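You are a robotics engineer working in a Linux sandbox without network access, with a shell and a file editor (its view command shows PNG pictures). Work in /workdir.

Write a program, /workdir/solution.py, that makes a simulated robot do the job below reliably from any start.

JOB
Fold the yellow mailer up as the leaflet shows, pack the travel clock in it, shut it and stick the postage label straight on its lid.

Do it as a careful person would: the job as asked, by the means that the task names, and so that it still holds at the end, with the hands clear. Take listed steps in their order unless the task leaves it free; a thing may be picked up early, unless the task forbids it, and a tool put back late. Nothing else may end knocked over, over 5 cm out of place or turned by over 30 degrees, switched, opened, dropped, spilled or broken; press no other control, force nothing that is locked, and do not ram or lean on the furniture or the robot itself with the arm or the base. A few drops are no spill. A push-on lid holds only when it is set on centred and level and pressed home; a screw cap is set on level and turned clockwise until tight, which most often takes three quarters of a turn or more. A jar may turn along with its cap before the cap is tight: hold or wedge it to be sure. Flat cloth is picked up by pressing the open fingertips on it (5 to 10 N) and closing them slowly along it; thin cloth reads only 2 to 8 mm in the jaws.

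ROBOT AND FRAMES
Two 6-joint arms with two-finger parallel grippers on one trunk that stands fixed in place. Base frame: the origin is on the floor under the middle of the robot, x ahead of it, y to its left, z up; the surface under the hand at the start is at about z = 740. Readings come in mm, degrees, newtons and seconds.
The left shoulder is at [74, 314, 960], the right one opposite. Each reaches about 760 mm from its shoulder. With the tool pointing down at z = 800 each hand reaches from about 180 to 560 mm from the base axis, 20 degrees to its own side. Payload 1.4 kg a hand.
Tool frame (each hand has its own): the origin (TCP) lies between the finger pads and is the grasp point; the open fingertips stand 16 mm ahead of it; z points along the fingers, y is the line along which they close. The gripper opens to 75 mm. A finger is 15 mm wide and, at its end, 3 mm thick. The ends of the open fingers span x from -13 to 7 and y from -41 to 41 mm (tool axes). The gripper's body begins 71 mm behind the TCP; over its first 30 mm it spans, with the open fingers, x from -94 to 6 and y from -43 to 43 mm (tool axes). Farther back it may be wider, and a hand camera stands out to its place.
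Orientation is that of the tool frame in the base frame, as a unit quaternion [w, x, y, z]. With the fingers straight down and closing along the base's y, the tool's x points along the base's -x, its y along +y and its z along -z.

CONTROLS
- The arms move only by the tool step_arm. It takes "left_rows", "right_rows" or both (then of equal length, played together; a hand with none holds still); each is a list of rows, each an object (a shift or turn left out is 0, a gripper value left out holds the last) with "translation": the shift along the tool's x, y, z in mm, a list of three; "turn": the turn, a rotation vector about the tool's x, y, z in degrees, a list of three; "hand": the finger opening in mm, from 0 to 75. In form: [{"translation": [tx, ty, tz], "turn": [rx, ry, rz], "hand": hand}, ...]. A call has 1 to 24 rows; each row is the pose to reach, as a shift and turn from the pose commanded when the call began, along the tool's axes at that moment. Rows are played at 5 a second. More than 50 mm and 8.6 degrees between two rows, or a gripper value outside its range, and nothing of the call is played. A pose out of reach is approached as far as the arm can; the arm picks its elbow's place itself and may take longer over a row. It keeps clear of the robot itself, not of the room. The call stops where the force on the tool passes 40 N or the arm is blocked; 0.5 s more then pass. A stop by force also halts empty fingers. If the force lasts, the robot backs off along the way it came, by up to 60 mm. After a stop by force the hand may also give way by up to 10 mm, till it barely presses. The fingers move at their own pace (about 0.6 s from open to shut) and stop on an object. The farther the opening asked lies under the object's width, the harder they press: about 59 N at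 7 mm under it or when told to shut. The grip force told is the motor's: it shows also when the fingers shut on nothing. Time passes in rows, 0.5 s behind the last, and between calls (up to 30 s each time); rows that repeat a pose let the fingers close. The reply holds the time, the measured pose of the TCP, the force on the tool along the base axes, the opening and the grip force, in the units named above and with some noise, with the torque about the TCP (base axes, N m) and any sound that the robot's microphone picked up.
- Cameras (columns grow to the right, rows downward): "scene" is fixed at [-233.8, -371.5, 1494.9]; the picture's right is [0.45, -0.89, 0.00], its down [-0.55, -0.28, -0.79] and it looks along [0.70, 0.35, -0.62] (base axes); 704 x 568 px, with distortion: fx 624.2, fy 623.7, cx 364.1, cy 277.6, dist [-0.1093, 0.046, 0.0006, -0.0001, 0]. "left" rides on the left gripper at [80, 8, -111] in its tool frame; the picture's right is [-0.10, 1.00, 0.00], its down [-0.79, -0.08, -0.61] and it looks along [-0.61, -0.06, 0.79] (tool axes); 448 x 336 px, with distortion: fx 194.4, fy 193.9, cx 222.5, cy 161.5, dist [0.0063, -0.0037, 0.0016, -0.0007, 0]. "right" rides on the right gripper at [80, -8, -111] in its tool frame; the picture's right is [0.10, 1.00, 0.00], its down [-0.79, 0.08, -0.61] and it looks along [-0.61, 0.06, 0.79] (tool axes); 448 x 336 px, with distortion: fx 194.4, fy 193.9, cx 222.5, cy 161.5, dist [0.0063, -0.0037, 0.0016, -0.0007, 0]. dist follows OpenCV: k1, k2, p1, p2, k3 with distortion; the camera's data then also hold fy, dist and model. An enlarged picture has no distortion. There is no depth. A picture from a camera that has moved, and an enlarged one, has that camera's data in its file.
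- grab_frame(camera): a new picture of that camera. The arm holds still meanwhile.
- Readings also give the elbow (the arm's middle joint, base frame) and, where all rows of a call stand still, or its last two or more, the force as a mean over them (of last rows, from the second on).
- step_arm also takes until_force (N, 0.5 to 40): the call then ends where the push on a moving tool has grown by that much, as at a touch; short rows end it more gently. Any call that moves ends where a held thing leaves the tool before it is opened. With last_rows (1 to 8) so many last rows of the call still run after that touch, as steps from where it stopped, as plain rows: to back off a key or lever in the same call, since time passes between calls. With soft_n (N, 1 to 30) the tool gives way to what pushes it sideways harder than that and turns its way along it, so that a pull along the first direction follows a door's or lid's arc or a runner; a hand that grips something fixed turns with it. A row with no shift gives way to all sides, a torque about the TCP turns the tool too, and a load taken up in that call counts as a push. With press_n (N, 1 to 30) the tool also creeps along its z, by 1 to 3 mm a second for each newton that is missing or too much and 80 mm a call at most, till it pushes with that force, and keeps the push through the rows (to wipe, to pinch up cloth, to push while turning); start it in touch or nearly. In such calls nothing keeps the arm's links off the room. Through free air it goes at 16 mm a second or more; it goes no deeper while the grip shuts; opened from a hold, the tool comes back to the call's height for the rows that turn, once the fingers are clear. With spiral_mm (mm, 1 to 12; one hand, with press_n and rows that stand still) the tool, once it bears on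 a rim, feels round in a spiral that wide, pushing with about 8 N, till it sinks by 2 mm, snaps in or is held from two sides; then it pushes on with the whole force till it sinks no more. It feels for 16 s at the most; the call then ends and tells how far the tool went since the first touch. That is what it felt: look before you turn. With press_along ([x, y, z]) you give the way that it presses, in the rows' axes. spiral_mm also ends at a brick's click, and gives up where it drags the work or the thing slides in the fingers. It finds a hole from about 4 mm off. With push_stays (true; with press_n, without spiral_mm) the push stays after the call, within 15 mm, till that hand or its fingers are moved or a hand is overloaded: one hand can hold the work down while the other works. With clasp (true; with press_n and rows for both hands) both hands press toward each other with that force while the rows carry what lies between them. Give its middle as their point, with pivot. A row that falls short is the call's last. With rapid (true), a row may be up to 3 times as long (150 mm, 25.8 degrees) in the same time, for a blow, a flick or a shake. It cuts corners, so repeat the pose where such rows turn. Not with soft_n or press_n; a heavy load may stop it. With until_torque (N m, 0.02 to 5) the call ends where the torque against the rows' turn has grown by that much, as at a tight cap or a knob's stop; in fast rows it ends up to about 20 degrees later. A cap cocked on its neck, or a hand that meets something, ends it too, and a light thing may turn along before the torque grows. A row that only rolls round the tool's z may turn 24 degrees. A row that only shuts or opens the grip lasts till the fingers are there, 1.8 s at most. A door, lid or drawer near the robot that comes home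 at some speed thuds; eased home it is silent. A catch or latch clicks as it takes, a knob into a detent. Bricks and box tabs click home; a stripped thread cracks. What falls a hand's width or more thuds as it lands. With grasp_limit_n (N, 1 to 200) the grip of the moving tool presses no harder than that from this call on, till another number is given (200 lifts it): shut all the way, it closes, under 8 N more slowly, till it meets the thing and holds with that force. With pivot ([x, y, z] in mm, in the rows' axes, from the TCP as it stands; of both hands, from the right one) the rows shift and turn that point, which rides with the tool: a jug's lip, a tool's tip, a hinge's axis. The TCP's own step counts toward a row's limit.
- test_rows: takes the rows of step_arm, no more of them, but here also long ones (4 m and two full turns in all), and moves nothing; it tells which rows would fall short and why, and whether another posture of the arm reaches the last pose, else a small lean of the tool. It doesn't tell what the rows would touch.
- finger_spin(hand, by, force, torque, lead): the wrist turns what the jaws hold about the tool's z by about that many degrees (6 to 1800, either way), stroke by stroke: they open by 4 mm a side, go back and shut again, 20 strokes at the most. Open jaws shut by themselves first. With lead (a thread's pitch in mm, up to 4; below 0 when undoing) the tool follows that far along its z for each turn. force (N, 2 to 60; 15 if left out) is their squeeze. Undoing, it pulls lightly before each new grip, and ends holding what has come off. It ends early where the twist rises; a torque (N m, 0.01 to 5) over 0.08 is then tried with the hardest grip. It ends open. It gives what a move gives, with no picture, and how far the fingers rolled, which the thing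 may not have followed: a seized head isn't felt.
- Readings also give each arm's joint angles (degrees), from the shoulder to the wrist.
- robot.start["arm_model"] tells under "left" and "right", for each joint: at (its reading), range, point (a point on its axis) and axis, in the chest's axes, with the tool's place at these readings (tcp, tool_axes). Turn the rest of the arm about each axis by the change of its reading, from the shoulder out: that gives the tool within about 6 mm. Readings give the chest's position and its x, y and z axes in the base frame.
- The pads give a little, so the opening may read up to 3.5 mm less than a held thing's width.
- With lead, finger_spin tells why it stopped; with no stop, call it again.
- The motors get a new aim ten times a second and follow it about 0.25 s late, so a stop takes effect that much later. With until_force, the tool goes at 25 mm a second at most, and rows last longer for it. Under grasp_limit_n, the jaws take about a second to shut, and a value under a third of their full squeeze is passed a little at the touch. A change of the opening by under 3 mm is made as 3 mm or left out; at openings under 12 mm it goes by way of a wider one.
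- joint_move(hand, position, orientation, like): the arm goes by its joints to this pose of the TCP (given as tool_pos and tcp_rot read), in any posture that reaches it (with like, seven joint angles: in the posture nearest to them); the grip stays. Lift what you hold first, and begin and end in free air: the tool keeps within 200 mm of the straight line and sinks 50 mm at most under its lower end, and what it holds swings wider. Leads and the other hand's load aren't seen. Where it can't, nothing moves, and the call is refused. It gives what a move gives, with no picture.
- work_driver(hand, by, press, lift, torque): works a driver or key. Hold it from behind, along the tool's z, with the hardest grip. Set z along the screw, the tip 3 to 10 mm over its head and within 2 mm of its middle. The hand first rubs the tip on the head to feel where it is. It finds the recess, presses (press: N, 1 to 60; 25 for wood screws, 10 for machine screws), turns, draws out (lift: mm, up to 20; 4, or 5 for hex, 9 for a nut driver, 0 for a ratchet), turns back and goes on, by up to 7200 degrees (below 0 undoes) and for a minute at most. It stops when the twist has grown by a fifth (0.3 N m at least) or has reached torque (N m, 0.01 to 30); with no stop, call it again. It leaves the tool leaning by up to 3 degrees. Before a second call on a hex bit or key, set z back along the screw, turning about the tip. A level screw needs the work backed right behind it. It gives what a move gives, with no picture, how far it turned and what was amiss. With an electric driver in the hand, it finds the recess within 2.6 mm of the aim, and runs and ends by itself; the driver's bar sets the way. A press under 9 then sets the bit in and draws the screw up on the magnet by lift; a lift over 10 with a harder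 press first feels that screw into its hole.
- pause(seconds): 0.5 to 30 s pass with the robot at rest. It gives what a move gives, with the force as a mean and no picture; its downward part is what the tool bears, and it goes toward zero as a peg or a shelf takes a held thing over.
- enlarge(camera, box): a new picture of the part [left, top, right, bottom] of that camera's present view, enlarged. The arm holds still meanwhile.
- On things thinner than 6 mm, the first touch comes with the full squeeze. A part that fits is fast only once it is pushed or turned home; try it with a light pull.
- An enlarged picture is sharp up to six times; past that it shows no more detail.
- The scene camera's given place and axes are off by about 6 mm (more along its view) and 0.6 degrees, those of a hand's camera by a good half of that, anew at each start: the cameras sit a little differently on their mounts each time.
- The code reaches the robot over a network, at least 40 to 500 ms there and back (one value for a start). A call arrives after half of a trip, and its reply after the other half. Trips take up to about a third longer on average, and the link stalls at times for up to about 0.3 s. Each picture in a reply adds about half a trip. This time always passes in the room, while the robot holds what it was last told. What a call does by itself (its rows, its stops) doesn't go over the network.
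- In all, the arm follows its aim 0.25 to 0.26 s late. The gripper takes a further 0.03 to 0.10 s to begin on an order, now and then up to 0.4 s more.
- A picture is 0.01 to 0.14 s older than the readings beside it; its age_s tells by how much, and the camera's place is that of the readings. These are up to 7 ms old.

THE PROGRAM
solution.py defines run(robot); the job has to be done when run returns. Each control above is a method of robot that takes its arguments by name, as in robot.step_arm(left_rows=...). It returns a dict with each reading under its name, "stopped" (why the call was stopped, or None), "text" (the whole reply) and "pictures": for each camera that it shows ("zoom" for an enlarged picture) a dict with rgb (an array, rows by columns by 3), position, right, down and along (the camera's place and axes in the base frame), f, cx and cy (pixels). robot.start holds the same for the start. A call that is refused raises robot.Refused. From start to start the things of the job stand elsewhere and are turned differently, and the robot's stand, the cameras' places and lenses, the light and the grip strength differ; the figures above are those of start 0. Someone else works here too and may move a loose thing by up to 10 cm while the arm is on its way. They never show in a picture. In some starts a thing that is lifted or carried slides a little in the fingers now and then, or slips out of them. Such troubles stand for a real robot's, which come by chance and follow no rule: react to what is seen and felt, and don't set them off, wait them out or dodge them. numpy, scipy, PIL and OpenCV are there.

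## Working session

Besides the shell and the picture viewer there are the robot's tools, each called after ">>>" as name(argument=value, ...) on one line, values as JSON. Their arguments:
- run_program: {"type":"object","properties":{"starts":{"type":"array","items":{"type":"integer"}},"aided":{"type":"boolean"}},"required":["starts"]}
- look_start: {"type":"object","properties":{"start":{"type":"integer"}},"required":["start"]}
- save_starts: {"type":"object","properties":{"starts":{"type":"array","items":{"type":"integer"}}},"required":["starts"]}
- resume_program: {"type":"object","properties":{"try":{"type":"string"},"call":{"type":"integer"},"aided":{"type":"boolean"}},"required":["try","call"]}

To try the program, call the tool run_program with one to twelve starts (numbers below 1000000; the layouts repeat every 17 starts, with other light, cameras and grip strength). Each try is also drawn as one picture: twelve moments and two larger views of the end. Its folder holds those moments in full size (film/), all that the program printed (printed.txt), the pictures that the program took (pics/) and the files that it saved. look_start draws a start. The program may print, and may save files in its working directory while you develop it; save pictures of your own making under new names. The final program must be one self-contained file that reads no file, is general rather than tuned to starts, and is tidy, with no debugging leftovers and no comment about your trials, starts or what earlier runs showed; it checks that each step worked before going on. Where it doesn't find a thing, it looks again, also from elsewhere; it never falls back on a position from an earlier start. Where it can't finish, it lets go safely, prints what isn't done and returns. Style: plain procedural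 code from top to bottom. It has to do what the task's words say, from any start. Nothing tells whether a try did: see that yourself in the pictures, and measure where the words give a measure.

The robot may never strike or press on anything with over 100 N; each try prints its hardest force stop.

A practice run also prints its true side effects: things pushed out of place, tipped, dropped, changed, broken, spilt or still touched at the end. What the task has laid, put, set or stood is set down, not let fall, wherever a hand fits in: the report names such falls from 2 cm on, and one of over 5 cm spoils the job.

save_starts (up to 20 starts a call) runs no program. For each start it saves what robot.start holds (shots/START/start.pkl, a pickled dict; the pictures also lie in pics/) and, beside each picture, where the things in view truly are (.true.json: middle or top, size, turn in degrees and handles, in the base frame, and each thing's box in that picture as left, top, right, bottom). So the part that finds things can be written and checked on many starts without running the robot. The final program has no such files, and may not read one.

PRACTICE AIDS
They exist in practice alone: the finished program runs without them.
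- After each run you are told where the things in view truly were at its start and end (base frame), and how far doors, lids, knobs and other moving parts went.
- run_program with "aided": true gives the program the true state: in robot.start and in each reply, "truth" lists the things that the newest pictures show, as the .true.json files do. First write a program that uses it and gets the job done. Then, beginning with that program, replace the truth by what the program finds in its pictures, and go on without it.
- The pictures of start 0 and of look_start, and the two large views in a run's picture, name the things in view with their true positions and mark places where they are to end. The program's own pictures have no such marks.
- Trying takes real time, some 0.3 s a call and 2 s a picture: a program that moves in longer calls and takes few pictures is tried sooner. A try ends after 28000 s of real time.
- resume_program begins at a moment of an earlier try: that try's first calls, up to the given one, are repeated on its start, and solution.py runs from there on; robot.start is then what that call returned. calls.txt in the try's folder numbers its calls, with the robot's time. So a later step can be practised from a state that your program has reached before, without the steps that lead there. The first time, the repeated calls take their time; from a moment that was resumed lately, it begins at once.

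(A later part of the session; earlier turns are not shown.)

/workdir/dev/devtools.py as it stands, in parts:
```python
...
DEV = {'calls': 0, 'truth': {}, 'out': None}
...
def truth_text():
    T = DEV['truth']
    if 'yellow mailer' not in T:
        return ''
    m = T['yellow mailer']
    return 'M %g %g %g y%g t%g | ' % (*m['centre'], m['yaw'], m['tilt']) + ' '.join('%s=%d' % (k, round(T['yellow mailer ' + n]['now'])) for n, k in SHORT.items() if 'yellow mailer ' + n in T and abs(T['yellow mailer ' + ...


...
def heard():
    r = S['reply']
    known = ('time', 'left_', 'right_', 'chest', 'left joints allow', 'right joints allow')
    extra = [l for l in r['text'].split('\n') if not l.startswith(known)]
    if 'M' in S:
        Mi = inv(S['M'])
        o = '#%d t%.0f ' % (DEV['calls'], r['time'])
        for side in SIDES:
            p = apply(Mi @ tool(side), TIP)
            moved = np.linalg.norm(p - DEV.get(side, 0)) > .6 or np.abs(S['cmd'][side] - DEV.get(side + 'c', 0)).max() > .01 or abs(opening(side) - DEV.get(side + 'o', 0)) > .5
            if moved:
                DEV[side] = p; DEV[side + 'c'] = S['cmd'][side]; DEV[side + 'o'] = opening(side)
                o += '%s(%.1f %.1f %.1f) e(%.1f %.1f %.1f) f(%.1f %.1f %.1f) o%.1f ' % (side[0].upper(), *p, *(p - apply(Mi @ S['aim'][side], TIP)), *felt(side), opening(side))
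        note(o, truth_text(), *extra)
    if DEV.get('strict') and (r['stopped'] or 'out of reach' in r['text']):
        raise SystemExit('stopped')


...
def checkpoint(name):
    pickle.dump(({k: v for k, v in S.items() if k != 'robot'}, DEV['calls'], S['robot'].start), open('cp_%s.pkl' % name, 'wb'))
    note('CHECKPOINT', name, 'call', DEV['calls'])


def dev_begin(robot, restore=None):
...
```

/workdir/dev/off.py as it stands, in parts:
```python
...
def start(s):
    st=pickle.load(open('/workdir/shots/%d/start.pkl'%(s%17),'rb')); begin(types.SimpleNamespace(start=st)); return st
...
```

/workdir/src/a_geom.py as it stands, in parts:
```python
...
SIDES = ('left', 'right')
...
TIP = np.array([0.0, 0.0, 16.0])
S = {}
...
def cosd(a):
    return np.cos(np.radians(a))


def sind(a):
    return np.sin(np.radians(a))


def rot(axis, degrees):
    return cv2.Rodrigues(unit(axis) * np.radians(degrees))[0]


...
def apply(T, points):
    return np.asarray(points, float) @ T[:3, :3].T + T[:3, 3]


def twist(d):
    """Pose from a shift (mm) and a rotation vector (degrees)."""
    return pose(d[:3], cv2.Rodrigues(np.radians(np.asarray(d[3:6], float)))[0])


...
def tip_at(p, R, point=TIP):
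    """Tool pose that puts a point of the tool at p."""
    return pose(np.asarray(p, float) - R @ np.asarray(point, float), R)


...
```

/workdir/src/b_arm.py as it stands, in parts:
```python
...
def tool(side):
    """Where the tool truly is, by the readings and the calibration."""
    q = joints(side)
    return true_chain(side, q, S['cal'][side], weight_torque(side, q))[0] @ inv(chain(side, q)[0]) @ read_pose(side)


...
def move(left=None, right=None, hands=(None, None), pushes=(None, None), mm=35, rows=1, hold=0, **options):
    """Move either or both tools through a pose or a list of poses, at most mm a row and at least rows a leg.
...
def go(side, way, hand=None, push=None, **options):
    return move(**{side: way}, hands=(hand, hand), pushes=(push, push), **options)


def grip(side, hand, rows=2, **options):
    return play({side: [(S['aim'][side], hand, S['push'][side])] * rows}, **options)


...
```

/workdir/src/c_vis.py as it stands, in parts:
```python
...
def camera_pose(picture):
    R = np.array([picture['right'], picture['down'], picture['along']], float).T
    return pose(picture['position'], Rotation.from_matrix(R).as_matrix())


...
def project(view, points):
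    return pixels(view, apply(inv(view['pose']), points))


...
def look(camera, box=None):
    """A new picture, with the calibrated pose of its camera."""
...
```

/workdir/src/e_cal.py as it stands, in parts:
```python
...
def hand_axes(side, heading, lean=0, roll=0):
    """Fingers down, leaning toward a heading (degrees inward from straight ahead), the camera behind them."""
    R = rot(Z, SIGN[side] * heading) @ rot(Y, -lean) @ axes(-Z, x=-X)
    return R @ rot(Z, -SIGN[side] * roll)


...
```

```bash
cd /workdir && cat >> dev/devtools.py <<'E'
def zoom(side, p, size=40):
    v = dict(S['robot'].start['pictures'][side])
    v['pose'] = camera_pose(v) if side == 'scene' else tool(side) @ twist(S['cal'][side][12:18]) @ S['mount'][side]
    c = apply(S['M'], p); q = project(v, c); w = max(size * v['f'] / np.linalg.norm(c - v['pose'][:3, 3]), 20)
    H, W = v['rgb'].shape[:2]
    w = min(w, W / 2 - 1)
    q = np.clip(q, [w, .75 * w], [W - w, H - .75 * w])
    return look(side, [q[0] - w, q[1] - .75 * w, q[0] + w, q[1] + .75 * w])


E
cat > dev/x.py <<'E'
def at(side,p,heading=90,lean=0,roll=0,point=TIP,tilt=0):
    return S['M']@tip_at(p,rot(Y,tilt)@rot(Z,90)@hand_axes(side,heading,lean,roll),point)
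def run(robot):
    dev_begin(robot,('005_start8','cal'))
    S['push']={s:np.zeros(3) for s in SIDES}
    DEV['strict']=1
    C=[6.5,0,17.4]
    L=lambda p: at('left',p,90,40,0,C)
    R=lambda p,t=15: at('right',p,0,5,0,[6,-20,17.4],t)
    move([L([-20,-20,100]),L([-20,-20,8])],[R([200,-28,100]),R([197,-28,10])],hands=(75,40))
    move([L([-20,-20,2]),(L([-20,-20,3]),-12*Z)],R([197,-28,1]),mm=3,rows=3)
    zoom('left',[190,-28,10]); zoom('right',[190,-28,3],25)
    go('right',R([191,-28,1]),push=-4*X,rows=4)
    zoom('right',[190,-28,3],25)
    for z in (2,4,6):
        go('right',R([191,-28,z]),push=-4*X,rows=2)
    zoom('right',[190,-28,6],25)
    for a in (10,20,35,50):
        go('right',R([143+47*cosd(a),-28,1+46*sind(a)]),push=-4*np.array([cosd(a),0,sind(a)])*cosd(a*1.8),mm=5)
        if a in (20,50): zoom('right',[160,-28,20],60)
    go('right',R([205,-28,30]),mm=10)
    grip('right',40,5)
    zoom('right',[160,-28,20],60)
    checkpoint('a')
E
./mk
```

```text
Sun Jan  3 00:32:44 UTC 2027
```

>>> resume_program(try="005_start8", call=43, aided=true)

```text
start 8: the program ran to its end; ended at 74 s after 19 calls; force stops 0; side effects: lp mailer is still touched; lp mailer front is still touched; picture: runs/012_start8/film.png
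truly, at the start (base frame, mm): yellow mailer middle [394.0, 2.0, 741.0], turned -104.0 degrees; travel clock middle [454.0, 381.0, 752.0], turned -168.0 degrees; yellow mailer inside top [398.0, 1.0, 743.0], turned -104.0 degrees; postage label middle [493.0, -245.0, 815.0], turned -107.0 degrees; yellow mailer right inner wall middle [353.0, -159.0, 741.0], turned to 0.0 degrees (shut 90.0, open 0.0); yellow mailer right wall top middle [360.0, -134.0, 741.0], turned to 0.0 degrees (shut 90.0, open 0.0); yellow mailer right front ear middle [296.0, -84.0, 741.0], turned to -0.0 degrees (shut 90.0, open 0.0); yellow mailer right outer wall middle [367.0, -107.0, 741.0], turned to -0.0 degrees (shut 90.0, open 0.0); yellow mailer right back ear middle [440.0, -120.0, 741.0], turned to 0.0 degrees (shut 90.0, open 0.0); yellow mailer front wall middle [321.0, 20.0, 741.0], turned to 0.0 degrees (shut 90.0, open 0.0); yellow mailer back wall middle [467.0, -17.0, 741.0], turned to -0.0 degrees (shut 90.0, open 0.0); yellow mailer right lid wing middle [517.0, -126.0, 741.0], turned to 0.0 degrees (shut 90.0, open 0.0); label feeder middle [532.0, -257.0, 777.0], turned -107.0 degrees; yellow mailer lid middle [539.0, -35.0, 741.0], turned to -0.0 degrees (shut 90.0, open 0.0); yellow mailer left front ear middle [348.0, 124.0, 741.0], turned to -0.0 degrees (shut 90.0, open 0.0); yellow mailer left outer wall middle [422.0, 111.0, 741.0], turned to -0.0 degrees (shut 90.0, open 0.0)
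truly, at the end (base frame, mm): yellow mailer middle [394.0, 2.0, 741.0], turned -104.0 degrees; travel clock middle [454.0, 381.0, 752.0], turned -168.0 degrees; yellow mailer inside top [398.0, 1.0, 743.0], turned -104.0 degrees; postage label middle [493.0, -245.0, 815.0], turned -107.0 degrees; yellow mailer right inner wall middle [353.0, -159.0, 742.0], turned to -0.0 degrees (shut 90.0, open 0.0); yellow mailer front wall middle [321.0, 20.0, 742.0], turned to 0.0 degrees (shut 90.0, open 0.0); yellow mailer right wall top middle [360.0, -134.0, 742.0], turned to -0.0 degrees (shut 90.0, open 0.0); yellow mailer left outer wall middle [422.0, 111.0, 741.0], turned to 0.0 degrees (shut 90.0, open 0.0); yellow mailer right outer wall middle [367.0, -107.0, 742.0], turned to 0.0 degrees (shut 90.0, open 0.0); yellow mailer left front ear middle [348.0, 124.0, 742.0], turned to 0.0 degrees (shut 90.0, open 0.0); yellow mailer back wall middle [468.0, -17.0, 741.0], turned to 0.0 degrees (shut 90.0, open 0.0); yellow mailer right front ear middle [296.0, -84.0, 742.0], turned to 0.0 degrees (shut 90.0, open 0.0); yellow mailer left wall top middle [428.0, 138.0, 741.0], turned to -0.0 degrees (shut 90.0, open 0.0); yellow mailer left back ear middle [492.0, 88.0, 742.0], turned to 0.0 degrees (shut 90.0, open 0.0); yellow mailer right back ear middle [440.0, -120.0, 742.0], turned to 0.0 degrees (shut 90.0, open 0.0); yellow mailer left inner wall middle [435.0, 163.0, 741.0], turned to -0.0 degrees (shut 90.0, open 0.0)
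truly, parts that move: yellow mailer right inner wall turns from 90 (shut) to 0 (open) degrees: 0 at the start, 0 to 0 on the way, -0 at the end; yellow mailer right wall top turns from 90 (shut) to 0 (open) degrees: 0 at the start, 0 to 0 on the way, -0 at the end; yellow mailer right front ear turns from 90 (shut) to 0 (open) degrees: -0 at the start, -0 to -0 on the way, 0 at the end; yellow mailer right outer wall turns from 90 (shut) to 0 (open) degrees: -0 at the start, -0 to -0 on the way, 0 at the end; yellow mailer right back ear turns from 90 (shut) to 0 (open) degrees: 0 at the start, 0 to 0 on the way, 0 at the end; yellow mailer front wall turns from 90 (shut) to 0 (open) degrees: 0 at the start, 0 to 0 on the way, 0 at the end; yellow mailer back wall turns from 90 (shut) to 0 (open) degrees: -0 at the start, -0 to -0 on the way, 0 at the end; yellow mailer right lid wing turns from 90 (shut) to 0 (open) degrees: 0 at the start, 0 to 0 on the way, 0 at the end
```

```bash
cd /workdir && ./nt && ./show - all
```

```text
runs/012_start8
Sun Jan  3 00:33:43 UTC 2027
#44 t60 L(-15.9 -22.0 11.4) e(0.0 -2.0 -1.9) f(0.8 0.1 -1.2) o75.1 R(180.2 -24.4 17.3) e(2.0 -2.3 0.3) f(-1.6 -0.2 -4.1) o40.0  M 394 2 741 y-104 t0 | 
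#45 t62 L(-17.8 -23.6 6.4) e(-1.9 -3.6 -1.9) f(-0.3 -0.4 -10.3) o74.8 R(178.2 -24.8 7.6) e(-0.0 -2.7 -0.5) f(-1.0 -0.1 -2.8) o40.0  M 394 2 741 y-104 t0 | 
#48 t63 R(150.4 -12.0 16.4) e(-21.7 10.1 8.3) f(-0.6 -0.1 -1.0) o40.0  M 394 2 741 y-104 t0 | 
#50 t64 R(149.6 -11.5 17.6) e(-22.5 10.6 8.5) f(0.6 -0.1 1.5) o40.0  M 394 2 741 y-104 t0 | 
#51 t65 R(148.8 -9.8 21.9) e(-23.4 12.3 10.9) f(0.1 0.0 0.7) o40.0  M 394 2 741 y-104 t0 | 
#52 t66 R(148.9 -9.6 24.2) e(-23.3 12.6 11.2) f(0.2 -0.0 0.6) o40.0  M 394 2 741 y-104 t0 | 
#54 t67 R(150.2 -12.9 24.2) e(-20.3 9.2 8.2) f(0.7 0.2 1.4) o40.0  M 394 2 741 y-104 t0 | 
#55 t68 R(151.4 -14.9 29.8) e(-16.9 7.2 6.0) f(1.0 -0.0 1.9) o40.0  M 394 2 741 y-104 t0 | 
#57 t69 R(154.1 -18.1 37.5) e(-8.6 4.1 3.1) f(0.7 0.1 1.5) o40.0  M 394 2 741 y-104 t0 | 
#58 t71 R(151.1 -19.6 44.9) e(-3.3 2.6 1.6) f(0.8 0.0 2.1) o40.0  M 394 2 741 y-104 t0 | 
#60 t72 R(185.7 -22.4 36.7) e(-0.5 -0.3 -0.3) f(0.2 0.1 1.1) o40.0  M 394 2 741 y-104 t0 | 
#61 t74  M 394 2 741 y-104 t0 | 
CHECKPOINT a call 62
```

View /workdir/pics/m.png

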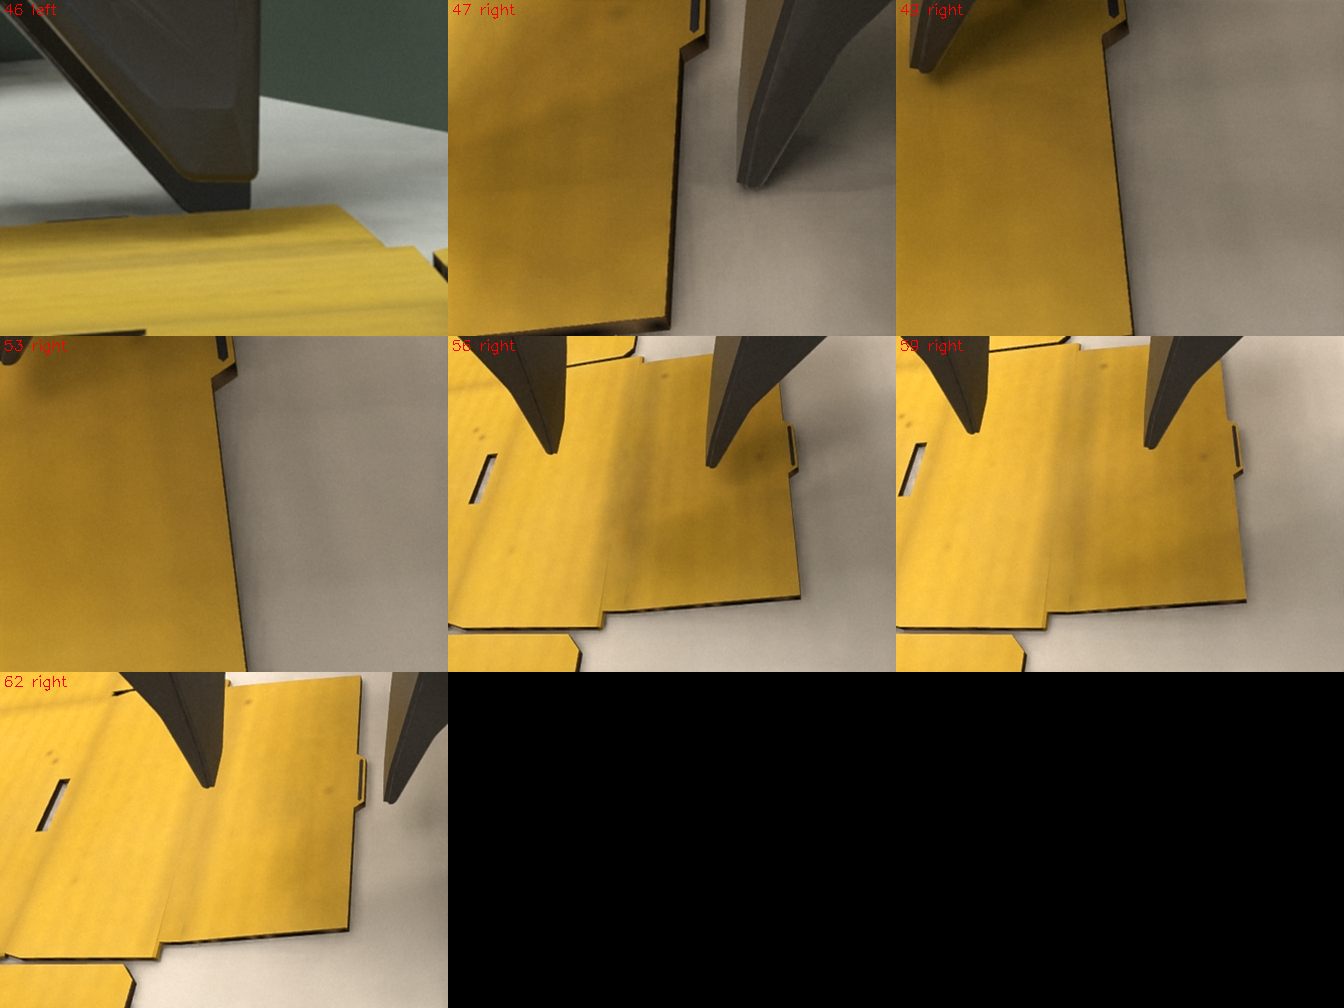

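```bash
cd /workdir && cat > dev/x.py <<'E'
def at(side,p,heading=90,lean=0,roll=0,point=TIP,tilt=0):
    return S['M']@tip_at(p,rot(Y,tilt)@rot(Z,90)@hand_axes(side,heading,lean,roll),point)
def run(robot):
    dev_begin(robot,('005_start8','cal'))
    S['push']={s:np.zeros(3) for s in SIDES}
    DEV['strict']=1
    C=[6.5,0,17.4]
    DEV['point']={'right':[6,-37.5,17.4],'left':C}
    L=lambda p: at('left',p,90,40,0,C)
    R=lambda p,t=7: at('right',p,0,0,0,[6,-37.5,17.4],t)
    move([L([-20,0,100]),L([-20,0,8])],[R([200,-28,100]),R([195,-28,10])],hands=(75,75))
    move([L([-20,0,2]),(L([-20,0,3]),-12*Z)],R([195,-28,-1]),mm=3,rows=3)
    zoom('right',[190,-28,3],25)
    go('right',R([186,-28,-1]),rows=3)
    zoom('right',[190,-28,3],25)
    go('right',R([190,-28,-1]),push=-4*X,rows=3)
    zoom('right',[190,-28,3],25)
    for z in (2,4,6):
        go('right',R([190,-28,z]),push=-4*X,rows=2)
    zoom('right',[190,-28,6],25)
    for a in (10,20,35,50):
        go('right',R([143+47*cosd(a),-28,1+46*sind(a)]),push=-4*np.array([cosd(a),0,sind(a)])*cosd(a*1.8),mm=5)
        if a in (20,): zoom('right',[160,-28,20],60)
    go('right',R([205,-28,30]),mm=10)
    grip('right',75,5)
    zoom('right',[160,-28,20],60)
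    checkpoint('a')
E
python3 - <<'E'
s=open('/workdir/dev/devtools.py').read()
s=s.replace("            p = apply(Mi @ tool(side), TIP)\n","            P = DEV.get('point', {}).get(side, TIP)\n            p = apply(Mi @ tool(side), P)\n").replace("apply(Mi @ S['aim'][side], TIP)","apply(Mi @ S['aim'][side], P)")
s=s.replace("'%s(%.1f %.1f %.1f) e(%.1f %.1f %.1f) f(%.1f %.1f %.1f) o%.1f '","'%s(%.1f %.1f %.1f) e(%.1f %.1f %.1f) f(%.1f %.1f %.0f) o%.1f '")
s=s.replace("""    return 'M %g %g %g y%g t%g | ' % (*m['centre'], m['yaw'], m['tilt']) + ' '.join(""","""    head = 'M %g %g %g y%g t%g ' % (*m['centre'], m['yaw'], m['tilt'])
    head, DEV['head'] = head if head != DEV.get('head') else '', head
    return head + '| ' + ' '.join(""")
open('/workdir/dev/devtools.py','w').write(s)
E
./mk
```

```text
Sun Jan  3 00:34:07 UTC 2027
```

>>> resume_program(try="005_start8", call=43, aided=true)

```text
start 8: the program ran to its end; ended at 75 s after 19 calls; force stops 0; side effects: lp mailer is still touched; picture: runs/013_start8/film.png
truly, at the start (base frame, mm): yellow mailer middle [394.0, 2.0, 741.0], turned -104.0 degrees; travel clock middle [454.0, 381.0, 752.0], turned -168.0 degrees; yellow mailer inside top [398.0, 1.0, 743.0], turned -104.0 degrees; postage label middle [493.0, -245.0, 815.0], turned -107.0 degrees; yellow mailer right inner wall middle [353.0, -159.0, 741.0], turned to 0.0 degrees (shut 90.0, open 0.0); yellow mailer right wall top middle [360.0, -134.0, 741.0], turned to 0.0 degrees (shut 90.0, open 0.0); yellow mailer right front ear middle [296.0, -84.0, 741.0], turned to -0.0 degrees (shut 90.0, open 0.0); yellow mailer right outer wall middle [367.0, -107.0, 741.0], turned to -0.0 degrees (shut 90.0, open 0.0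); yellow mailer right back ear middle [440.0, -120.0, 741.0], turned to 0.0 degrees (shut 90.0, open 0.0); yellow mailer front wall middle [321.0, 20.0, 741.0], turned to 0.0 degrees (shut 90.0, open 0.0); yellow mailer back wall middle [467.0, -17.0, 741.0], turned to -0.0 degrees (shut 90.0, open 0.0); yellow mailer right lid wing middle [517.0, -126.0, 741.0], turned to 0.0 degrees (shut 90.0, open 0.0); label feeder middle [532.0, -257.0, 777.0], turned -107.0 degrees; yellow mailer lid middle [539.0, -35.0, 741.0], turned to -0.0 degrees (shut 90.0, open 0.0); yellow mailer left front ear middle [348.0, 124.0, 741.0], turned to -0.0 degrees (shut 90.0, open 0.0); yellow mailer left outer wall middle [422.0, 111.0, 741.0], turned to -0.0 degrees (shut 90.0, open 0.0)
truly, at the end (base frame, mm): yellow mailer middle [394.0, 2.0, 741.0], turned -104.0 degrees; travel clock middle [454.0, 381.0, 752.0], turned -168.0 degrees; yellow mailer inside top [398.0, 1.0, 743.0], turned -104.0 degrees; postage label middle [493.0, -245.0, 815.0], turned -107.0 degrees; yellow mailer right inner wall middle [354.0, -159.0, 742.0], turned to 0.1 degrees (shut 90.0, open 0.0); yellow mailer right wall top middle [360.0, -134.0, 742.0], turned to -0.1 degrees (shut 90.0, open 0.0); yellow mailer right outer wall middle [367.0, -107.0, 742.0], turned to 0.1 degrees (shut 90.0, open 0.0); yellow mailer front wall middle [321.0, 20.0, 742.0], turned to 0.0 degrees (shut 90.0, open 0.0); yellow mailer back wall middle [468.0, -17.0, 741.0], turned to 0.0 degrees (shut 90.0, open 0.0); yellow mailer left outer wall middle [422.0, 111.0, 742.0], turned to 0.0 degrees (shut 90.0, open 0.0); yellow mailer right front ear middle [296.0, -84.0, 742.0], turned to 0.0 degrees (shut 90.0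, open 0.0); yellow mailer left front ear middle [348.0, 124.0, 742.0], turned to 0.0 degrees (shut 90.0, open 0.0); yellow mailer left back ear middle [492.0, 88.0, 742.0], turned to 0.0 degrees (shut 90.0, open 0.0); yellow mailer left wall top middle [428.0, 138.0, 742.0], turned to -0.0 degrees (shut 90.0, open 0.0); yellow mailer right back ear middle [440.0, -120.0, 742.0], turned to 0.0 degrees (shut 90.0, open 0.0); yellow mailer left inner wall middle [435.0, 163.0, 742.0], turned to -0.0 degrees (shut 90.0, open 0.0)
truly, parts that move: yellow mailer right inner wall turns from 90 (shut) to 0 (open) degrees: 0 at the start, 0 to 4.9 on the way, 0.1 at the end; yellow mailer right wall top turns from 90 (shut) to 0 (open) degrees: 0 at the start, -0.1 to 5.6 on the way, -0.1 at the end; yellow mailer right front ear turns from 90 (shut) to 0 (open) degrees: -0 at the start, -0 to -0 on the way, 0 at the end; yellow mailer right outer wall turns from 90 (shut) to 0 (open) degrees: -0 at the start, -0 to 9.2 on the way, 0.1 at the end; yellow mailer right back ear turns from 90 (shut) to 0 (open) degrees: 0 at the start, 0 to 0 on the way, 0 at the end; yellow mailer front wall turns from 90 (shut) to 0 (open) degrees: 0 at the start, 0 to 0 on the way, 0 at the end; yellow mailer back wall turns from 90 (shut) to 0 (open) degrees: -0 at the start, -0 to -0 on the way, 0 at the end; yellow mailer right lid wing turns from 90 (shut) to 0 (open) degrees: 0 at the start, 0 to 0 on the way, 0 at the end
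```

```bash
cd /workdir && ./nt && ./show - all
```

```text
runs/013_start8
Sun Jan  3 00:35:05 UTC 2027
#44 t60 L(-21.5 -1.0 6.7) e(-1.5 -1.0 -1.3) f(1.1 -0.0 -2) o75.1 R(197.0 -30.4 10.3) e(2.0 -2.4 0.3) f(-0.7 -0.6 -3) o75.1  M 394 2 741 y-104 t0 | 
#45 t62 L(-21.8 -3.6 0.8) e(-1.8 -3.6 -2.2) f(-0.3 -0.5 -10) o74.8 R(195.2 -30.4 -0.0) e(0.2 -2.4 1.0) f(-0.8 -0.4 -3) o75.1  | 
#47 t63 R(189.5 -29.5 -0.2) e(3.5 -1.5 0.8) f(-1.0 -0.2 -1) o75.1  | 
#49 t64 R(188.6 -29.2 0.2) e(-1.4 -1.2 1.2) f(-3.5 0.4 0) o75.1  | 
#51 t66 R(188.7 -29.3 2.0) e(-1.3 -1.3 0.0) f(-2.9 0.4 2) o75.1  | ro=1
#52 t66 R(188.6 -29.2 4.5) e(-1.4 -1.2 0.5) f(-3.0 0.7 3) o75.1  | ro=2
#53 t68 R(188.2 -29.0 7.3) e(-1.8 -1.0 1.3) f(-3.1 0.8 3) o75.1  | ro=3 rt=1 ri=1
#55 t68 R(188.3 -28.8 8.9) e(-1.0 -0.8 -0.1) f(-2.8 0.9 3) o75.1  | ro=3 rt=2 ri=1
#56 t69 R(187.0 -29.0 16.6) e(-0.1 -1.0 -0.1) f(-2.7 0.6 2) o75.1  | ro=6 rt=4 ri=3
#58 t71 R(185.8 -29.1 25.7) e(4.3 -1.1 -1.7) f(-1.6 0.3 3) o75.1  | ro=9 rt=6 ri=5
#59 t72 R(174.5 -27.4 37.7) e(1.3 0.6 1.4) f(-0.3 0.2 1) o75.1  | 
#60 t73 R(205.1 -27.7 29.5) e(0.1 0.3 -0.5) f(-0.0 -0.0 1) o75.1  | 
#61 t75  | 
CHECKPOINT a call 62
```

View /workdir/pics/m.png

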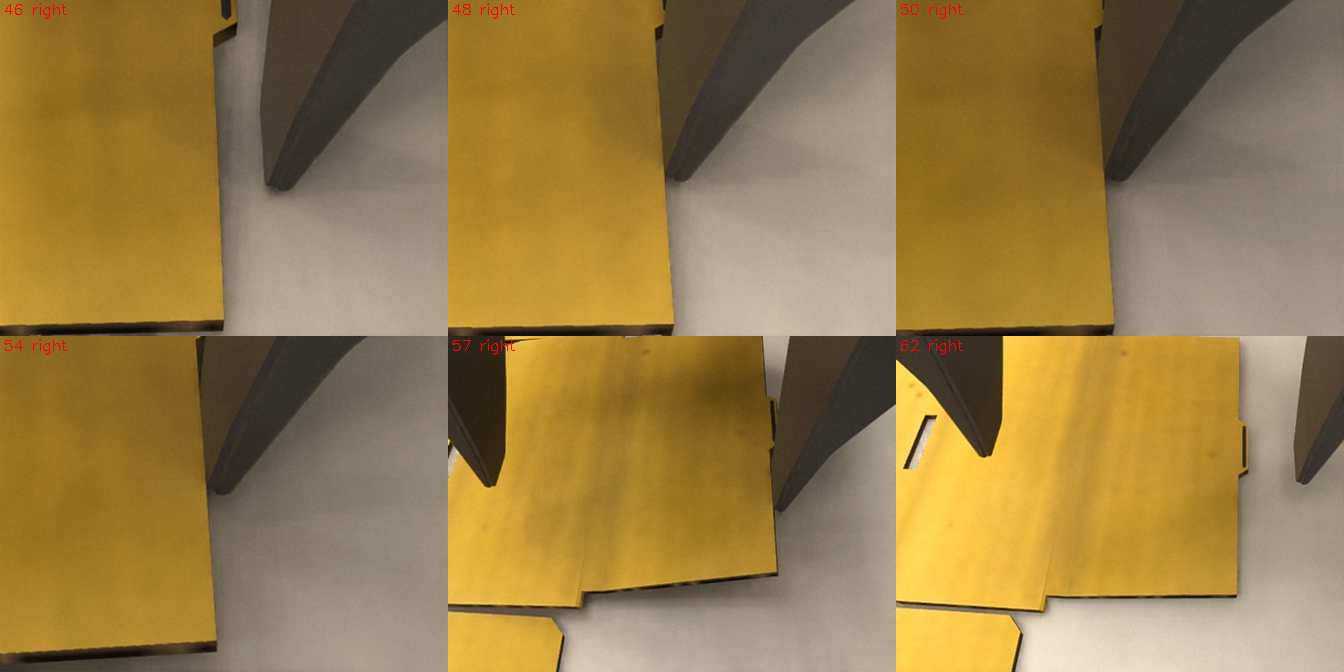

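```bash
cd /workdir && cat > dev/x.py <<'E'
def at(side,p,heading=90,lean=0,roll=0,point=TIP,tilt=0):
    return S['M']@tip_at(p,rot(Y,tilt)@rot(Z,90)@hand_axes(side,heading,lean,roll),point)
def run(robot):
    dev_begin(robot,('005_start8','cal'))
    S['push']={s:np.zeros(3) for s in SIDES}
    DEV['strict']=1
    C=[6.5,0,17.4]
    DEV['point']={'right':[6,-15,17.4],'left':C}
    L=lambda p: at('left',p,90,40,0,C)
    R=lambda p,t=12: at('right',p,0,0,0,[6,-15,17.4],t)
    move([L([-65,0,100]),L([-65,0,8])],[R([200,-24,100]),R([195,-24,10])],hands=(75,30))
    move([L([-65,0,2]),(L([-65,0,3]),-12*Z)],R([195,-24,-1]),mm=3,rows=3)
    go('right',[R([186,-24,-1]),(R([190,-24,-1]),-4*X)],rows=3)
    for a in (10,20,30,40,50):
        go('right',R([88+100*cosd(a),-24,1+100*sind(a)]),push=-3*np.array([cosd(a),0,sind(a)]),mm=5)
    zoom('left',[140,0,50],100)
    for u,z in ((125,65),(105,55),(90,45)):
        go('right',R([u,-24,z]),mm=8)
    zoom('left',[100,0,50],100)
    go('right',R([205,-24,30]),mm=15)
    grip('right',0,5)
    zoom('left',[140,0,50],100)
    S['reply']=S['robot'].pause(seconds=10); heard()
    checkpoint('a')
E
./mk
```

```text
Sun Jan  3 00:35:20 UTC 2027
```

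>>> resume_program(try="005_start8", call=43, aided=true)

```text
start 8: the program ran to its end; ended at 89 s after 17 calls; force stops 0; side effects: lp mailer is still touched; picture: runs/014_start8/film.png
truly, at the start (base frame, mm): yellow mailer middle [394.0, 2.0, 741.0], turned -104.0 degrees; travel clock middle [454.0, 381.0, 752.0], turned -168.0 degrees; yellow mailer inside top [398.0, 1.0, 743.0], turned -104.0 degrees; postage label middle [493.0, -245.0, 815.0], turned -107.0 degrees; yellow mailer right inner wall middle [353.0, -159.0, 741.0], turned to 0.0 degrees (shut 90.0, open 0.0); yellow mailer right wall top middle [360.0, -134.0, 741.0], turned to 0.0 degrees (shut 90.0, open 0.0); yellow mailer right front ear middle [296.0, -84.0, 741.0], turned to -0.0 degrees (shut 90.0, open 0.0); yellow mailer right outer wall middle [367.0, -107.0, 741.0], turned to -0.0 degrees (shut 90.0, open 0.0); yellow mailer right back ear middle [440.0, -120.0, 741.0], turned to 0.0 degrees (shut 90.0, open 0.0); yellow mailer front wall middle [321.0, 20.0, 741.0], turned to 0.0 degrees (shut 90.0, open 0.0); yellow mailer back wall middle [467.0, -17.0, 741.0], turned to -0.0 degrees (shut 90.0, open 0.0); yellow mailer right lid wing middle [517.0, -126.0, 741.0], turned to 0.0 degrees (shut 90.0, open 0.0); label feeder middle [532.0, -257.0, 777.0], turned -107.0 degrees; yellow mailer lid middle [539.0, -35.0, 741.0], turned to -0.0 degrees (shut 90.0, open 0.0); yellow mailer left front ear middle [348.0, 124.0, 741.0], turned to -0.0 degrees (shut 90.0, open 0.0); yellow mailer left outer wall middle [422.0, 111.0, 741.0], turned to -0.0 degrees (shut 90.0, open 0.0)
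truly, at the end (base frame, mm): yellow mailer middle [394.0, 2.0, 741.0], turned -104.0 degrees; travel clock middle [454.0, 381.0, 752.0], turned -168.0 degrees; yellow mailer inside top [398.0, 1.0, 743.0], turned -104.0 degrees; postage label middle [493.0, -245.0, 815.0], turned -107.0 degrees; yellow mailer left outer wall middle [422.0, 111.0, 742.0], turned to 0.0 degrees (shut 90.0, open 0.0); yellow mailer right inner wall middle [353.0, -159.0, 742.0], turned to 0.0 degrees (shut 90.0, open 0.0); yellow mailer left wall top middle [428.0, 137.0, 742.0], turned to -0.0 degrees (shut 90.0, open 0.0); yellow mailer right wall top middle [360.0, -134.0, 742.0], turned to -0.1 degrees (shut 90.0, open 0.0); yellow mailer left front ear middle [349.0, 124.0, 742.0], turned to 0.0 degrees (shut 90.0, open 0.0); yellow mailer left back ear middle [492.0, 87.0, 742.0], turned to 0.0 degrees (shut 90.0, open 0.0); yellow mailer right outer wall middle [367.0, -107.0, 742.0], turned to 0.0 degrees (shut 90.0, open 0.0); yellow mailer left inner wall middle [435.0, 163.0, 742.0], turned to -0.0 degrees (shut 90.0, open 0.0); yellow mailer front wall middle [321.0, 20.0, 742.0], turned to 0.0 degrees (shut 90.0, open 0.0); yellow mailer back wall middle [468.0, -17.0, 741.0], turned to 0.0 degrees (shut 90.0, open 0.0); yellow mailer right front ear middle [296.0, -84.0, 742.0], turned to 0.0 degrees (shut 90.0, open 0.0); yellow mailer right back ear middle [440.0, -120.0, 742.0], turned to 0.0 degrees (shut 90.0, open 0.0)
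truly, parts that move: yellow mailer right inner wall turns from 90 (shut) to 0 (open) degrees: 0 at the start, 0 to 3.8 on the way, 0 at the end; yellow mailer right wall top turns from 90 (shut) to 0 (open) degrees: 0 at the start, -0.1 to 4.4 on the way, -0.1 at the end; yellow mailer right front ear turns from 90 (shut) to 0 (open) degrees: -0 at the start, -0 to -0 on the way, 0 at the end; yellow mailer right outer wall turns from 90 (shut) to 0 (open) degrees: -0 at the start, -0 to 6 on the way, 0 at the end; yellow mailer right back ear turns from 90 (shut) to 0 (open) degrees: 0 at the start, 0 to 0 on the way, 0 at the end; yellow mailer front wall turns from 90 (shut) to 0 (open) degrees: 0 at the start, 0 to 0 on the way, 0 at the end; yellow mailer back wall turns from 90 (shut) to 0 (open) degrees: -0 at the start, -0 to -0 on the way, 0 at the end; yellow mailer right lid wing turns from 90 (shut) to 0 (open) degrees: 0 at the start, 0 to 0 on the way, 0 at the end
```

```bash
cd /workdir && ./nt && ./show - all
```

```text
runs/014_start8
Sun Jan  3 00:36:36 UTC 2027
#44 t60 L(-65.7 -3.2 6.5) e(-0.7 -3.2 -1.5) f(1.4 0.5 -2) o75.1 R(197.2 -26.2 10.7) e(2.2 -2.2 0.7) f(-1.4 -0.6 -4) o29.6  M 394 2 741 y-104 t0 | 
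#45 t62 L(-67.1 -3.3 0.9) e(-2.1 -3.3 -2.1) f(0.1 -0.3 -11) o74.8 R(195.3 -26.5 0.0) e(0.3 -2.5 1.0) f(-1.3 -0.4 -4) o29.6  | 
#46 t64 R(188.6 -25.1 0.6) e(-1.4 -1.1 1.6) f(-3.5 0.2 0) o29.9  | 
#47 t65 R(187.2 -25.0 18.2) e(0.7 -1.0 -0.2) f(-2.5 0.6 2) o29.9  | ro=6 rt=4 ri=4
#48 t66 R(175.6 -22.2 35.8) e(-6.4 1.8 0.6) f(-0.9 0.3 2) o29.6  | 
#49 t68 R(162.9 -15.6 54.1) e(-11.7 8.4 3.1) f(-0.4 -0.1 0) o29.6  | 
#50 t69 R(154.2 -19.1 66.7) e(-10.4 4.9 1.4) f(0.4 0.1 1) o29.6  | 
#51 t71 R(143.8 -19.6 78.1) e(-8.4 4.4 0.5) f(0.6 0.0 1) o29.6  | 
#53 t72 R(121.6 -21.2 66.3) e(-3.4 2.8 1.3) f(-0.1 -0.1 -1) o29.6  | 
#54 t73 R(101.9 -21.6 55.6) e(-3.1 2.4 0.6) f(-0.2 0.1 -1) o29.6  | 
#55 t74 R(87.0 -22.4 45.4) e(-3.0 1.6 0.4) f(-0.0 0.1 -1) o29.6  | 
#57 t77 R(206.6 -24.9 29.4) e(1.6 -0.9 -0.6) f(-0.1 0.1 1) o29.6  | 
#58 t78 R(206.8 -25.5 28.9) e(1.8 -1.5 -1.1) f(0.1 0.1 1) o0.0  | 
#60 t89  | 
CHECKPOINT a call 60
```

View /workdir/pics/m.png

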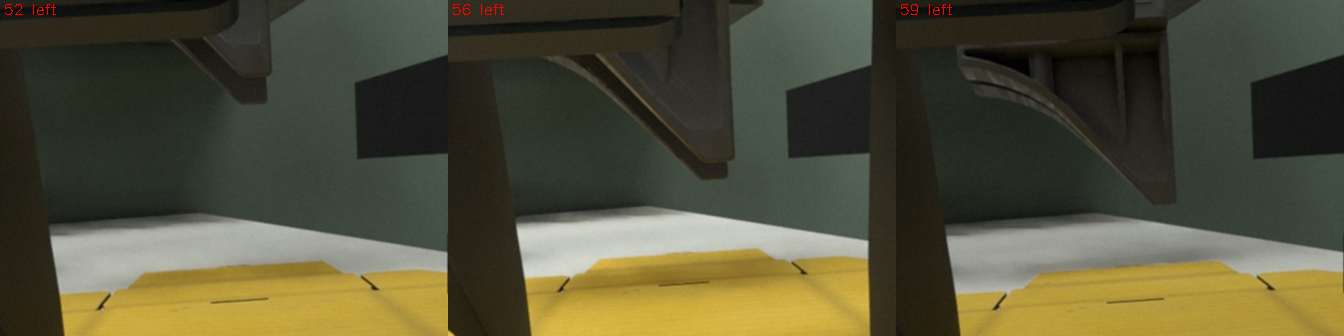

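```bash
cd /workdir && python3 - <<'E'
s=open('/workdir/dev/x.py').read()
s=s.replace("-4*X)","-7*X)").replace("t=12","t=7")
s=s.replace("""    for a in (10,20,30,40,50):
        go('right',R([88+100*cosd(a),-24,1+100*sind(a)]),push=-3*np.array([cosd(a),0,sind(a)]),mm=5)
""","""    for A in ((5,10,15),(20,25),(30,35),(40,45)):
        go('right',[(R([88+100*cosd(a),-24,1+100*sind(a)]),-(7-a/12)*np.array([cosd(a-15),0,sind(a-15)])) for a in A],mm=5)
""").replace("-12*Z","-15*Z")
open('/workdir/dev/x.py','w').write(s)
E
./mk
```

```text
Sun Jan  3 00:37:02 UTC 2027
```

>>> resume_program(try="005_start8", call=43, aided=true)

```text
start 8: the program ran to its end; ended at 89 s after 16 calls; force stops 0; side effects: lp mailer is still touched; picture: runs/015_start8/film.png
truly, at the start (base frame, mm): yellow mailer middle [394.0, 2.0, 741.0], turned -104.0 degrees; travel clock middle [454.0, 381.0, 752.0], turned -168.0 degrees; yellow mailer inside top [398.0, 1.0, 743.0], turned -104.0 degrees; postage label middle [493.0, -245.0, 815.0], turned -107.0 degrees; yellow mailer right inner wall middle [353.0, -159.0, 741.0], turned to 0.0 degrees (shut 90.0, open 0.0); yellow mailer right wall top middle [360.0, -134.0, 741.0], turned to 0.0 degrees (shut 90.0, open 0.0); yellow mailer right front ear middle [296.0, -84.0, 741.0], turned to -0.0 degrees (shut 90.0, open 0.0); yellow mailer right outer wall middle [367.0, -107.0, 741.0], turned to -0.0 degrees (shut 90.0, open 0.0); yellow mailer right back ear middle [440.0, -120.0, 741.0], turned to 0.0 degrees (shut 90.0, open 0.0); yellow mailer front wall middle [321.0, 20.0, 741.0], turned to 0.0 degrees (shut 90.0, open 0.0); yellow mailer back wall middle [467.0, -17.0, 741.0], turned to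 -0.0 degrees (shut 90.0, open 0.0); yellow mailer right lid wing middle [517.0, -126.0, 741.0], turned to 0.0 degrees (shut 90.0, open 0.0); label feeder middle [532.0, -257.0, 777.0], turned -107.0 degrees; yellow mailer lid middle [539.0, -35.0, 741.0], turned to -0.0 degrees (shut 90.0, open 0.0); yellow mailer left front ear middle [348.0, 124.0, 741.0], turned to -0.0 degrees (shut 90.0, open 0.0); yellow mailer left outer wall middle [422.0, 111.0, 741.0], turned to -0.0 degrees (shut 90.0, open 0.0)
truly, at the end (base frame, mm): yellow mailer middle [394.0, 2.0, 741.0], turned -104.0 degrees; travel clock middle [454.0, 381.0, 752.0], turned -168.0 degrees; yellow mailer inside top [398.0, 1.0, 743.0], turned -104.0 degrees; postage label middle [493.0, -245.0, 815.0], turned -107.0 degrees; yellow mailer left outer wall middle [422.0, 111.0, 742.0], turned to 0.1 degrees (shut 90.0, open 0.0); yellow mailer right inner wall middle [353.0, -159.0, 742.0], turned to -0.6 degrees (shut 90.0, open 0.0); yellow mailer right wall top middle [360.0, -134.0, 742.0], turned to 0.1 degrees (shut 90.0, open 0.0); yellow mailer left wall top middle [429.0, 138.0, 742.0], turned to -0.0 degrees (shut 90.0, open 0.0); yellow mailer left front ear middle [349.0, 124.0, 742.0], turned to 0.1 degrees (shut 90.0, open 0.0); yellow mailer left back ear middle [492.0, 88.0, 742.0], turned to 0.0 degrees (shut 90.0, open 0.0); yellow mailer right outer wall middle [367.0, -107.0, 742.0], turned to 0.8 degrees (shut 90.0, open 0.0); yellow mailer left inner wall middle [435.0, 163.0, 742.0], turned to -0.0 degrees (shut 90.0, open 0.0); yellow mailer front wall middle [321.0, 20.0, 742.0], turned to 0.0 degrees (shut 90.0, open 0.0); yellow mailer back wall middle [468.0, -17.0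, 742.0], turned to 0.0 degrees (shut 90.0, open 0.0); yellow mailer right front ear middle [296.0, -84.0, 742.0], turned to -0.0 degrees (shut 90.0, open 0.0); yellow mailer right back ear middle [440.0, -120.0, 742.0], turned to 0.0 degrees (shut 90.0, open 0.0)
truly, parts that move: yellow mailer right inner wall turns from 90 (shut) to 0 (open) degrees: 0 at the start, -0.6 to 13.9 on the way, -0.6 at the end; yellow mailer right wall top turns from 90 (shut) to 0 (open) degrees: 0 at the start, 0 to 15 on the way, 0.1 at the end; yellow mailer right front ear turns from 90 (shut) to 0 (open) degrees: -0 at the start, -0 to -0 on the way, -0 at the end; yellow mailer right outer wall turns from 90 (shut) to 0 (open) degrees: -0 at the start, -0 to 12.7 on the way, 0.8 at the end; yellow mailer right back ear turns from 90 (shut) to 0 (open) degrees: 0 at the start, 0 to 0 on the way, 0 at the end; yellow mailer front wall turns from 90 (shut) to 0 (open) degrees: 0 at the start, 0 to 0 on the way, 0 at the end; yellow mailer back wall turns from 90 (shut) to 0 (open) degrees: -0 at the start, -0 to -0 on the way, 0 at the end; yellow mailer right lid wing turns from 90 (shut) to 0 (open) degrees: 0 at the start, 0 to 0 on the way, 0 at the end
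```

```bash
cd /workdir && ./nt && ./show - all
```

```text
runs/015_start8
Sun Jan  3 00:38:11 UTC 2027
#44 t60 L(-65.6 -3.2 6.4) e(-0.6 -3.2 -1.6) f(1.4 0.5 -2) o75.1 R(197.0 -26.3 9.9) e(2.0 -2.3 -0.1) f(-0.8 -0.5 -3) o29.6  M 394 2 741 y-104 t0 | 
#45 t62 L(-67.2 -4.6 0.2) e(-2.2 -4.6 -2.8) f(-0.4 -0.6 -13) o74.8 R(195.8 -26.9 -0.2) e(0.8 -2.9 0.8) f(-0.9 -0.3 -4) o29.6  | 
#46 t64 R(187.3 -23.7 0.5) e(-2.7 0.3 1.5) f(-6.2 0.2 2) o30.2  | 
#47 t66 R(182.3 -23.6 29.7) e(-2.3 0.4 2.8) f(-5.1 0.3 2) o30.2  | ro=7 rt=11 ri=10
#48 t67 R(175.1 -23.9 44.5) e(-3.5 0.1 1.3) f(-3.7 0.3 2) o29.9  | ro=13 rt=15 ri=14
#49 t68 R(149.9 -12.9 62.5) e(-20.0 11.1 4.1) f(-0.5 -0.3 1) o29.6  | ro=1
#50 t70 R(141.8 -17.3 74.5) e(-16.9 6.7 2.8) f(0.3 0.0 1) o29.6  | ro=1
#52 t72 R(123.7 -23.2 66.2) e(-1.3 0.8 1.2) f(0.0 -0.3 -1) o29.6  | ro=1
#53 t73 R(102.0 -22.0 55.5) e(-3.0 2.0 0.5) f(-0.3 0.0 -1) o29.6  | ro=1
#54 t74 R(86.7 -22.3 45.7) e(-3.3 1.7 0.7) f(-0.2 -0.2 -1) o29.6  | ro=1
#56 t76 R(203.8 -23.8 29.2) e(-1.2 0.2 -0.8) f(0.0 0.3 1) o29.6  | ro=1
#57 t78 R(204.8 -23.9 28.6) e(-0.2 0.1 -1.4) f(0.1 0.2 1) o0.0  | ro=1
#59 t89  | ro=1
CHECKPOINT a call 59
```

```bash
cd /workdir && cat > dev/x.py <<'E'
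def at(side,p,heading=90,lean=0,roll=0,point=TIP,tilt=0):
    return S['M']@tip_at(p,rot(Y,tilt)@rot(Z,90)@hand_axes(side,heading,lean,roll),point)
def run(robot):
    dev_begin(robot,('005_start8','cal'))
    S['push']={s:np.zeros(3) for s in SIDES}
    DEV['strict']=1
    C=[6.5,0,17.4]
    DEV['point']={'right':[6,-15,17.4],'left':C}
    L=lambda p: at('left',p,90,40,0,C)
    R=lambda p,t=10,psi=10,lean=0,P=(-3,17.4): at('right',p,psi,lean,0,[P[0],-15,P[1]],t)
    move([L([-65,0,100]),L([-65,0,8])],[R([200,-20,100]),R([195,-20,10])],hands=(75,30))
    move([L([-65,0,2]),(L([-65,0,3]),-12*Z)],R([195,-20,-1]),mm=3,rows=3)
    go('right',[R([186,-20,-1]),(R([190,-20,-1]),-5*X)],rows=3)
    go('right',R([190,-20,13]),push=-5*X,mm=5)
    zoom('left',[190,-20,15],30)
    go('right',R([190,-20,15],lean=38),push=-5*X,mm=5)
    zoom('left',[190,-20,15],30)
    go('right',[R([190,-32,15],psi=-10,lean=38,P=(6,10)),R([190,-32,17],psi=-10,P=(6,10))],push=-5*X,mm=5)
    zoom('left',[190,-20,15],30)
    go('right',R([188,-32,25],t=35,psi=0,P=(6,10)),push=-2*X,mm=5)
    zoom('right',[190,-20,20],30)
    for u,z in ((170,35),(150,40),(125,45),(105,45),(90,42)):
        go('right',R([u,-28,z],t=35,psi=0,P=(6,17.4)),mm=8)
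    zoom('left',[100,0,50],100)
    go('right',R([205,-24,20],t=35,psi=0),mm=15)
    grip('right',0,5)
    zoom('left',[140,0,50],100)
    S['reply']=S['robot'].pause(seconds=10); heard()
    checkpoint('a')
E
./mk
```

```text
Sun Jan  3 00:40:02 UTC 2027
```

>>> resume_program(try="005_start8", call=43, aided=true)

```text
start 8: the program ran to its end; ended at 91 s after 21 calls; force stops 0; side effects: lp mailer is still touched; picture: runs/016_start8/film.png
truly, at the start (base frame, mm): yellow mailer middle [394.0, 2.0, 741.0], turned -104.0 degrees; travel clock middle [454.0, 381.0, 752.0], turned -168.0 degrees; yellow mailer inside top [398.0, 1.0, 743.0], turned -104.0 degrees; postage label middle [493.0, -245.0, 815.0], turned -107.0 degrees; yellow mailer right inner wall middle [353.0, -159.0, 741.0], turned to 0.0 degrees (shut 90.0, open 0.0); yellow mailer right wall top middle [360.0, -134.0, 741.0], turned to 0.0 degrees (shut 90.0, open 0.0); yellow mailer right front ear middle [296.0, -84.0, 741.0], turned to -0.0 degrees (shut 90.0, open 0.0); yellow mailer right outer wall middle [367.0, -107.0, 741.0], turned to -0.0 degrees (shut 90.0, open 0.0); yellow mailer right back ear middle [440.0, -120.0, 741.0], turned to 0.0 degrees (shut 90.0, open 0.0); yellow mailer front wall middle [321.0, 20.0, 741.0], turned to 0.0 degrees (shut 90.0, open 0.0); yellow mailer back wall middle [467.0, -17.0, 741.0], turned to -0.0 degrees (shut 90.0, open 0.0); yellow mailer right lid wing middle [517.0, -126.0, 741.0], turned to 0.0 degrees (shut 90.0, open 0.0); label feeder middle [532.0, -257.0, 777.0], turned -107.0 degrees; yellow mailer lid middle [539.0, -35.0, 741.0], turned to -0.0 degrees (shut 90.0, open 0.0); yellow mailer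 left front ear middle [348.0, 124.0, 741.0], turned to -0.0 degrees (shut 90.0, open 0.0); yellow mailer left outer wall middle [422.0, 111.0, 741.0], turned to -0.0 degrees (shut 90.0, open 0.0)
truly, at the end (base frame, mm): yellow mailer middle [394.0, 2.0, 741.0], turned -104.0 degrees; travel clock middle [454.0, 381.0, 752.0], turned -168.0 degrees; yellow mailer inside top [398.0, 1.0, 743.0], turned -104.0 degrees; postage label middle [493.0, -245.0, 815.0], turned -107.0 degrees; yellow mailer left outer wall middle [422.0, 111.0, 742.0], turned to 0.0 degrees (shut 90.0, open 0.0); yellow mailer right inner wall middle [356.0, -150.0, 779.0], turned to 0.5 degrees (shut 90.0, open 0.0); yellow mailer left wall top middle [428.0, 138.0, 742.0], turned to -0.0 degrees (shut 90.0, open 0.0); yellow mailer right wall top middle [362.0, -128.0, 765.0], turned to 4.4 degrees (shut 90.0, open 0.0); yellow mailer left front ear middle [349.0, 124.0, 742.0], turned to 0.0 degrees (shut 90.0, open 0.0); yellow mailer left back ear middle [492.0, 88.0, 742.0], turned to 0.0 degrees (shut 90.0, open 0.0); yellow mailer left inner wall middle [435.0, 163.0, 742.0], turned to -0.0 degrees (shut 90.0, open 0.0); yellow mailer right outer wall middle [367.0, -104.0, 753.0], turned to 27.0 degrees (shut 90.0, open 0.0); yellow mailer front wall middle [321.0, 20.0, 742.0], turned to 0.0 degrees (shut 90.0, open 0.0); yellow mailer back wall middle [468.0, -16.0, 741.0], turned to 0.0 degrees (shut 90.0, open 0.0); yellow mailer right front ear middle [296.0, -84.0, 742.0], turned to 0.0 degrees (shut 90.0, open 0.0); yellow mailer right back ear middle [440.0, -120.0, 742.0], turned to 0.0 degrees (shut 90.0, open 0.0)
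truly, parts that move: yellow mailer right inner wall turns from 90 (shut) to 0 (open) degrees: 0 at the start, 0 to 13.6 on the way, 0.5 at the end; yellow mailer right wall top turns from 90 (shut) to 0 (open) degrees: 0 at the start, 0 to 21.5 on the way, 4.4 at the end; yellow mailer right front ear turns from 90 (shut) to 0 (open) degrees: -0 at the start, -0 to -0 on the way, 0 at the end; yellow mailer right outer wall turns from 90 (shut) to 0 (open) degrees: -0 at the start, -0 to 78.6 on the way, 27 at the end; yellow mailer right back ear turns from 90 (shut) to 0 (open) degrees: 0 at the start, 0 to 0 on the way, 0 at the end; yellow mailer front wall turns from 90 (shut) to 0 (open) degrees: 0 at the start, 0 to 0 on the way, 0 at the end; yellow mailer back wall turns from 90 (shut) to 0 (open) degrees: -0 at the start, -0 to -0 on the way, 0 at the end; yellow mailer right lid wing turns from 90 (shut) to 0 (open) degrees: 0 at the start, 0 to 0 on the way, 0 at the end
```

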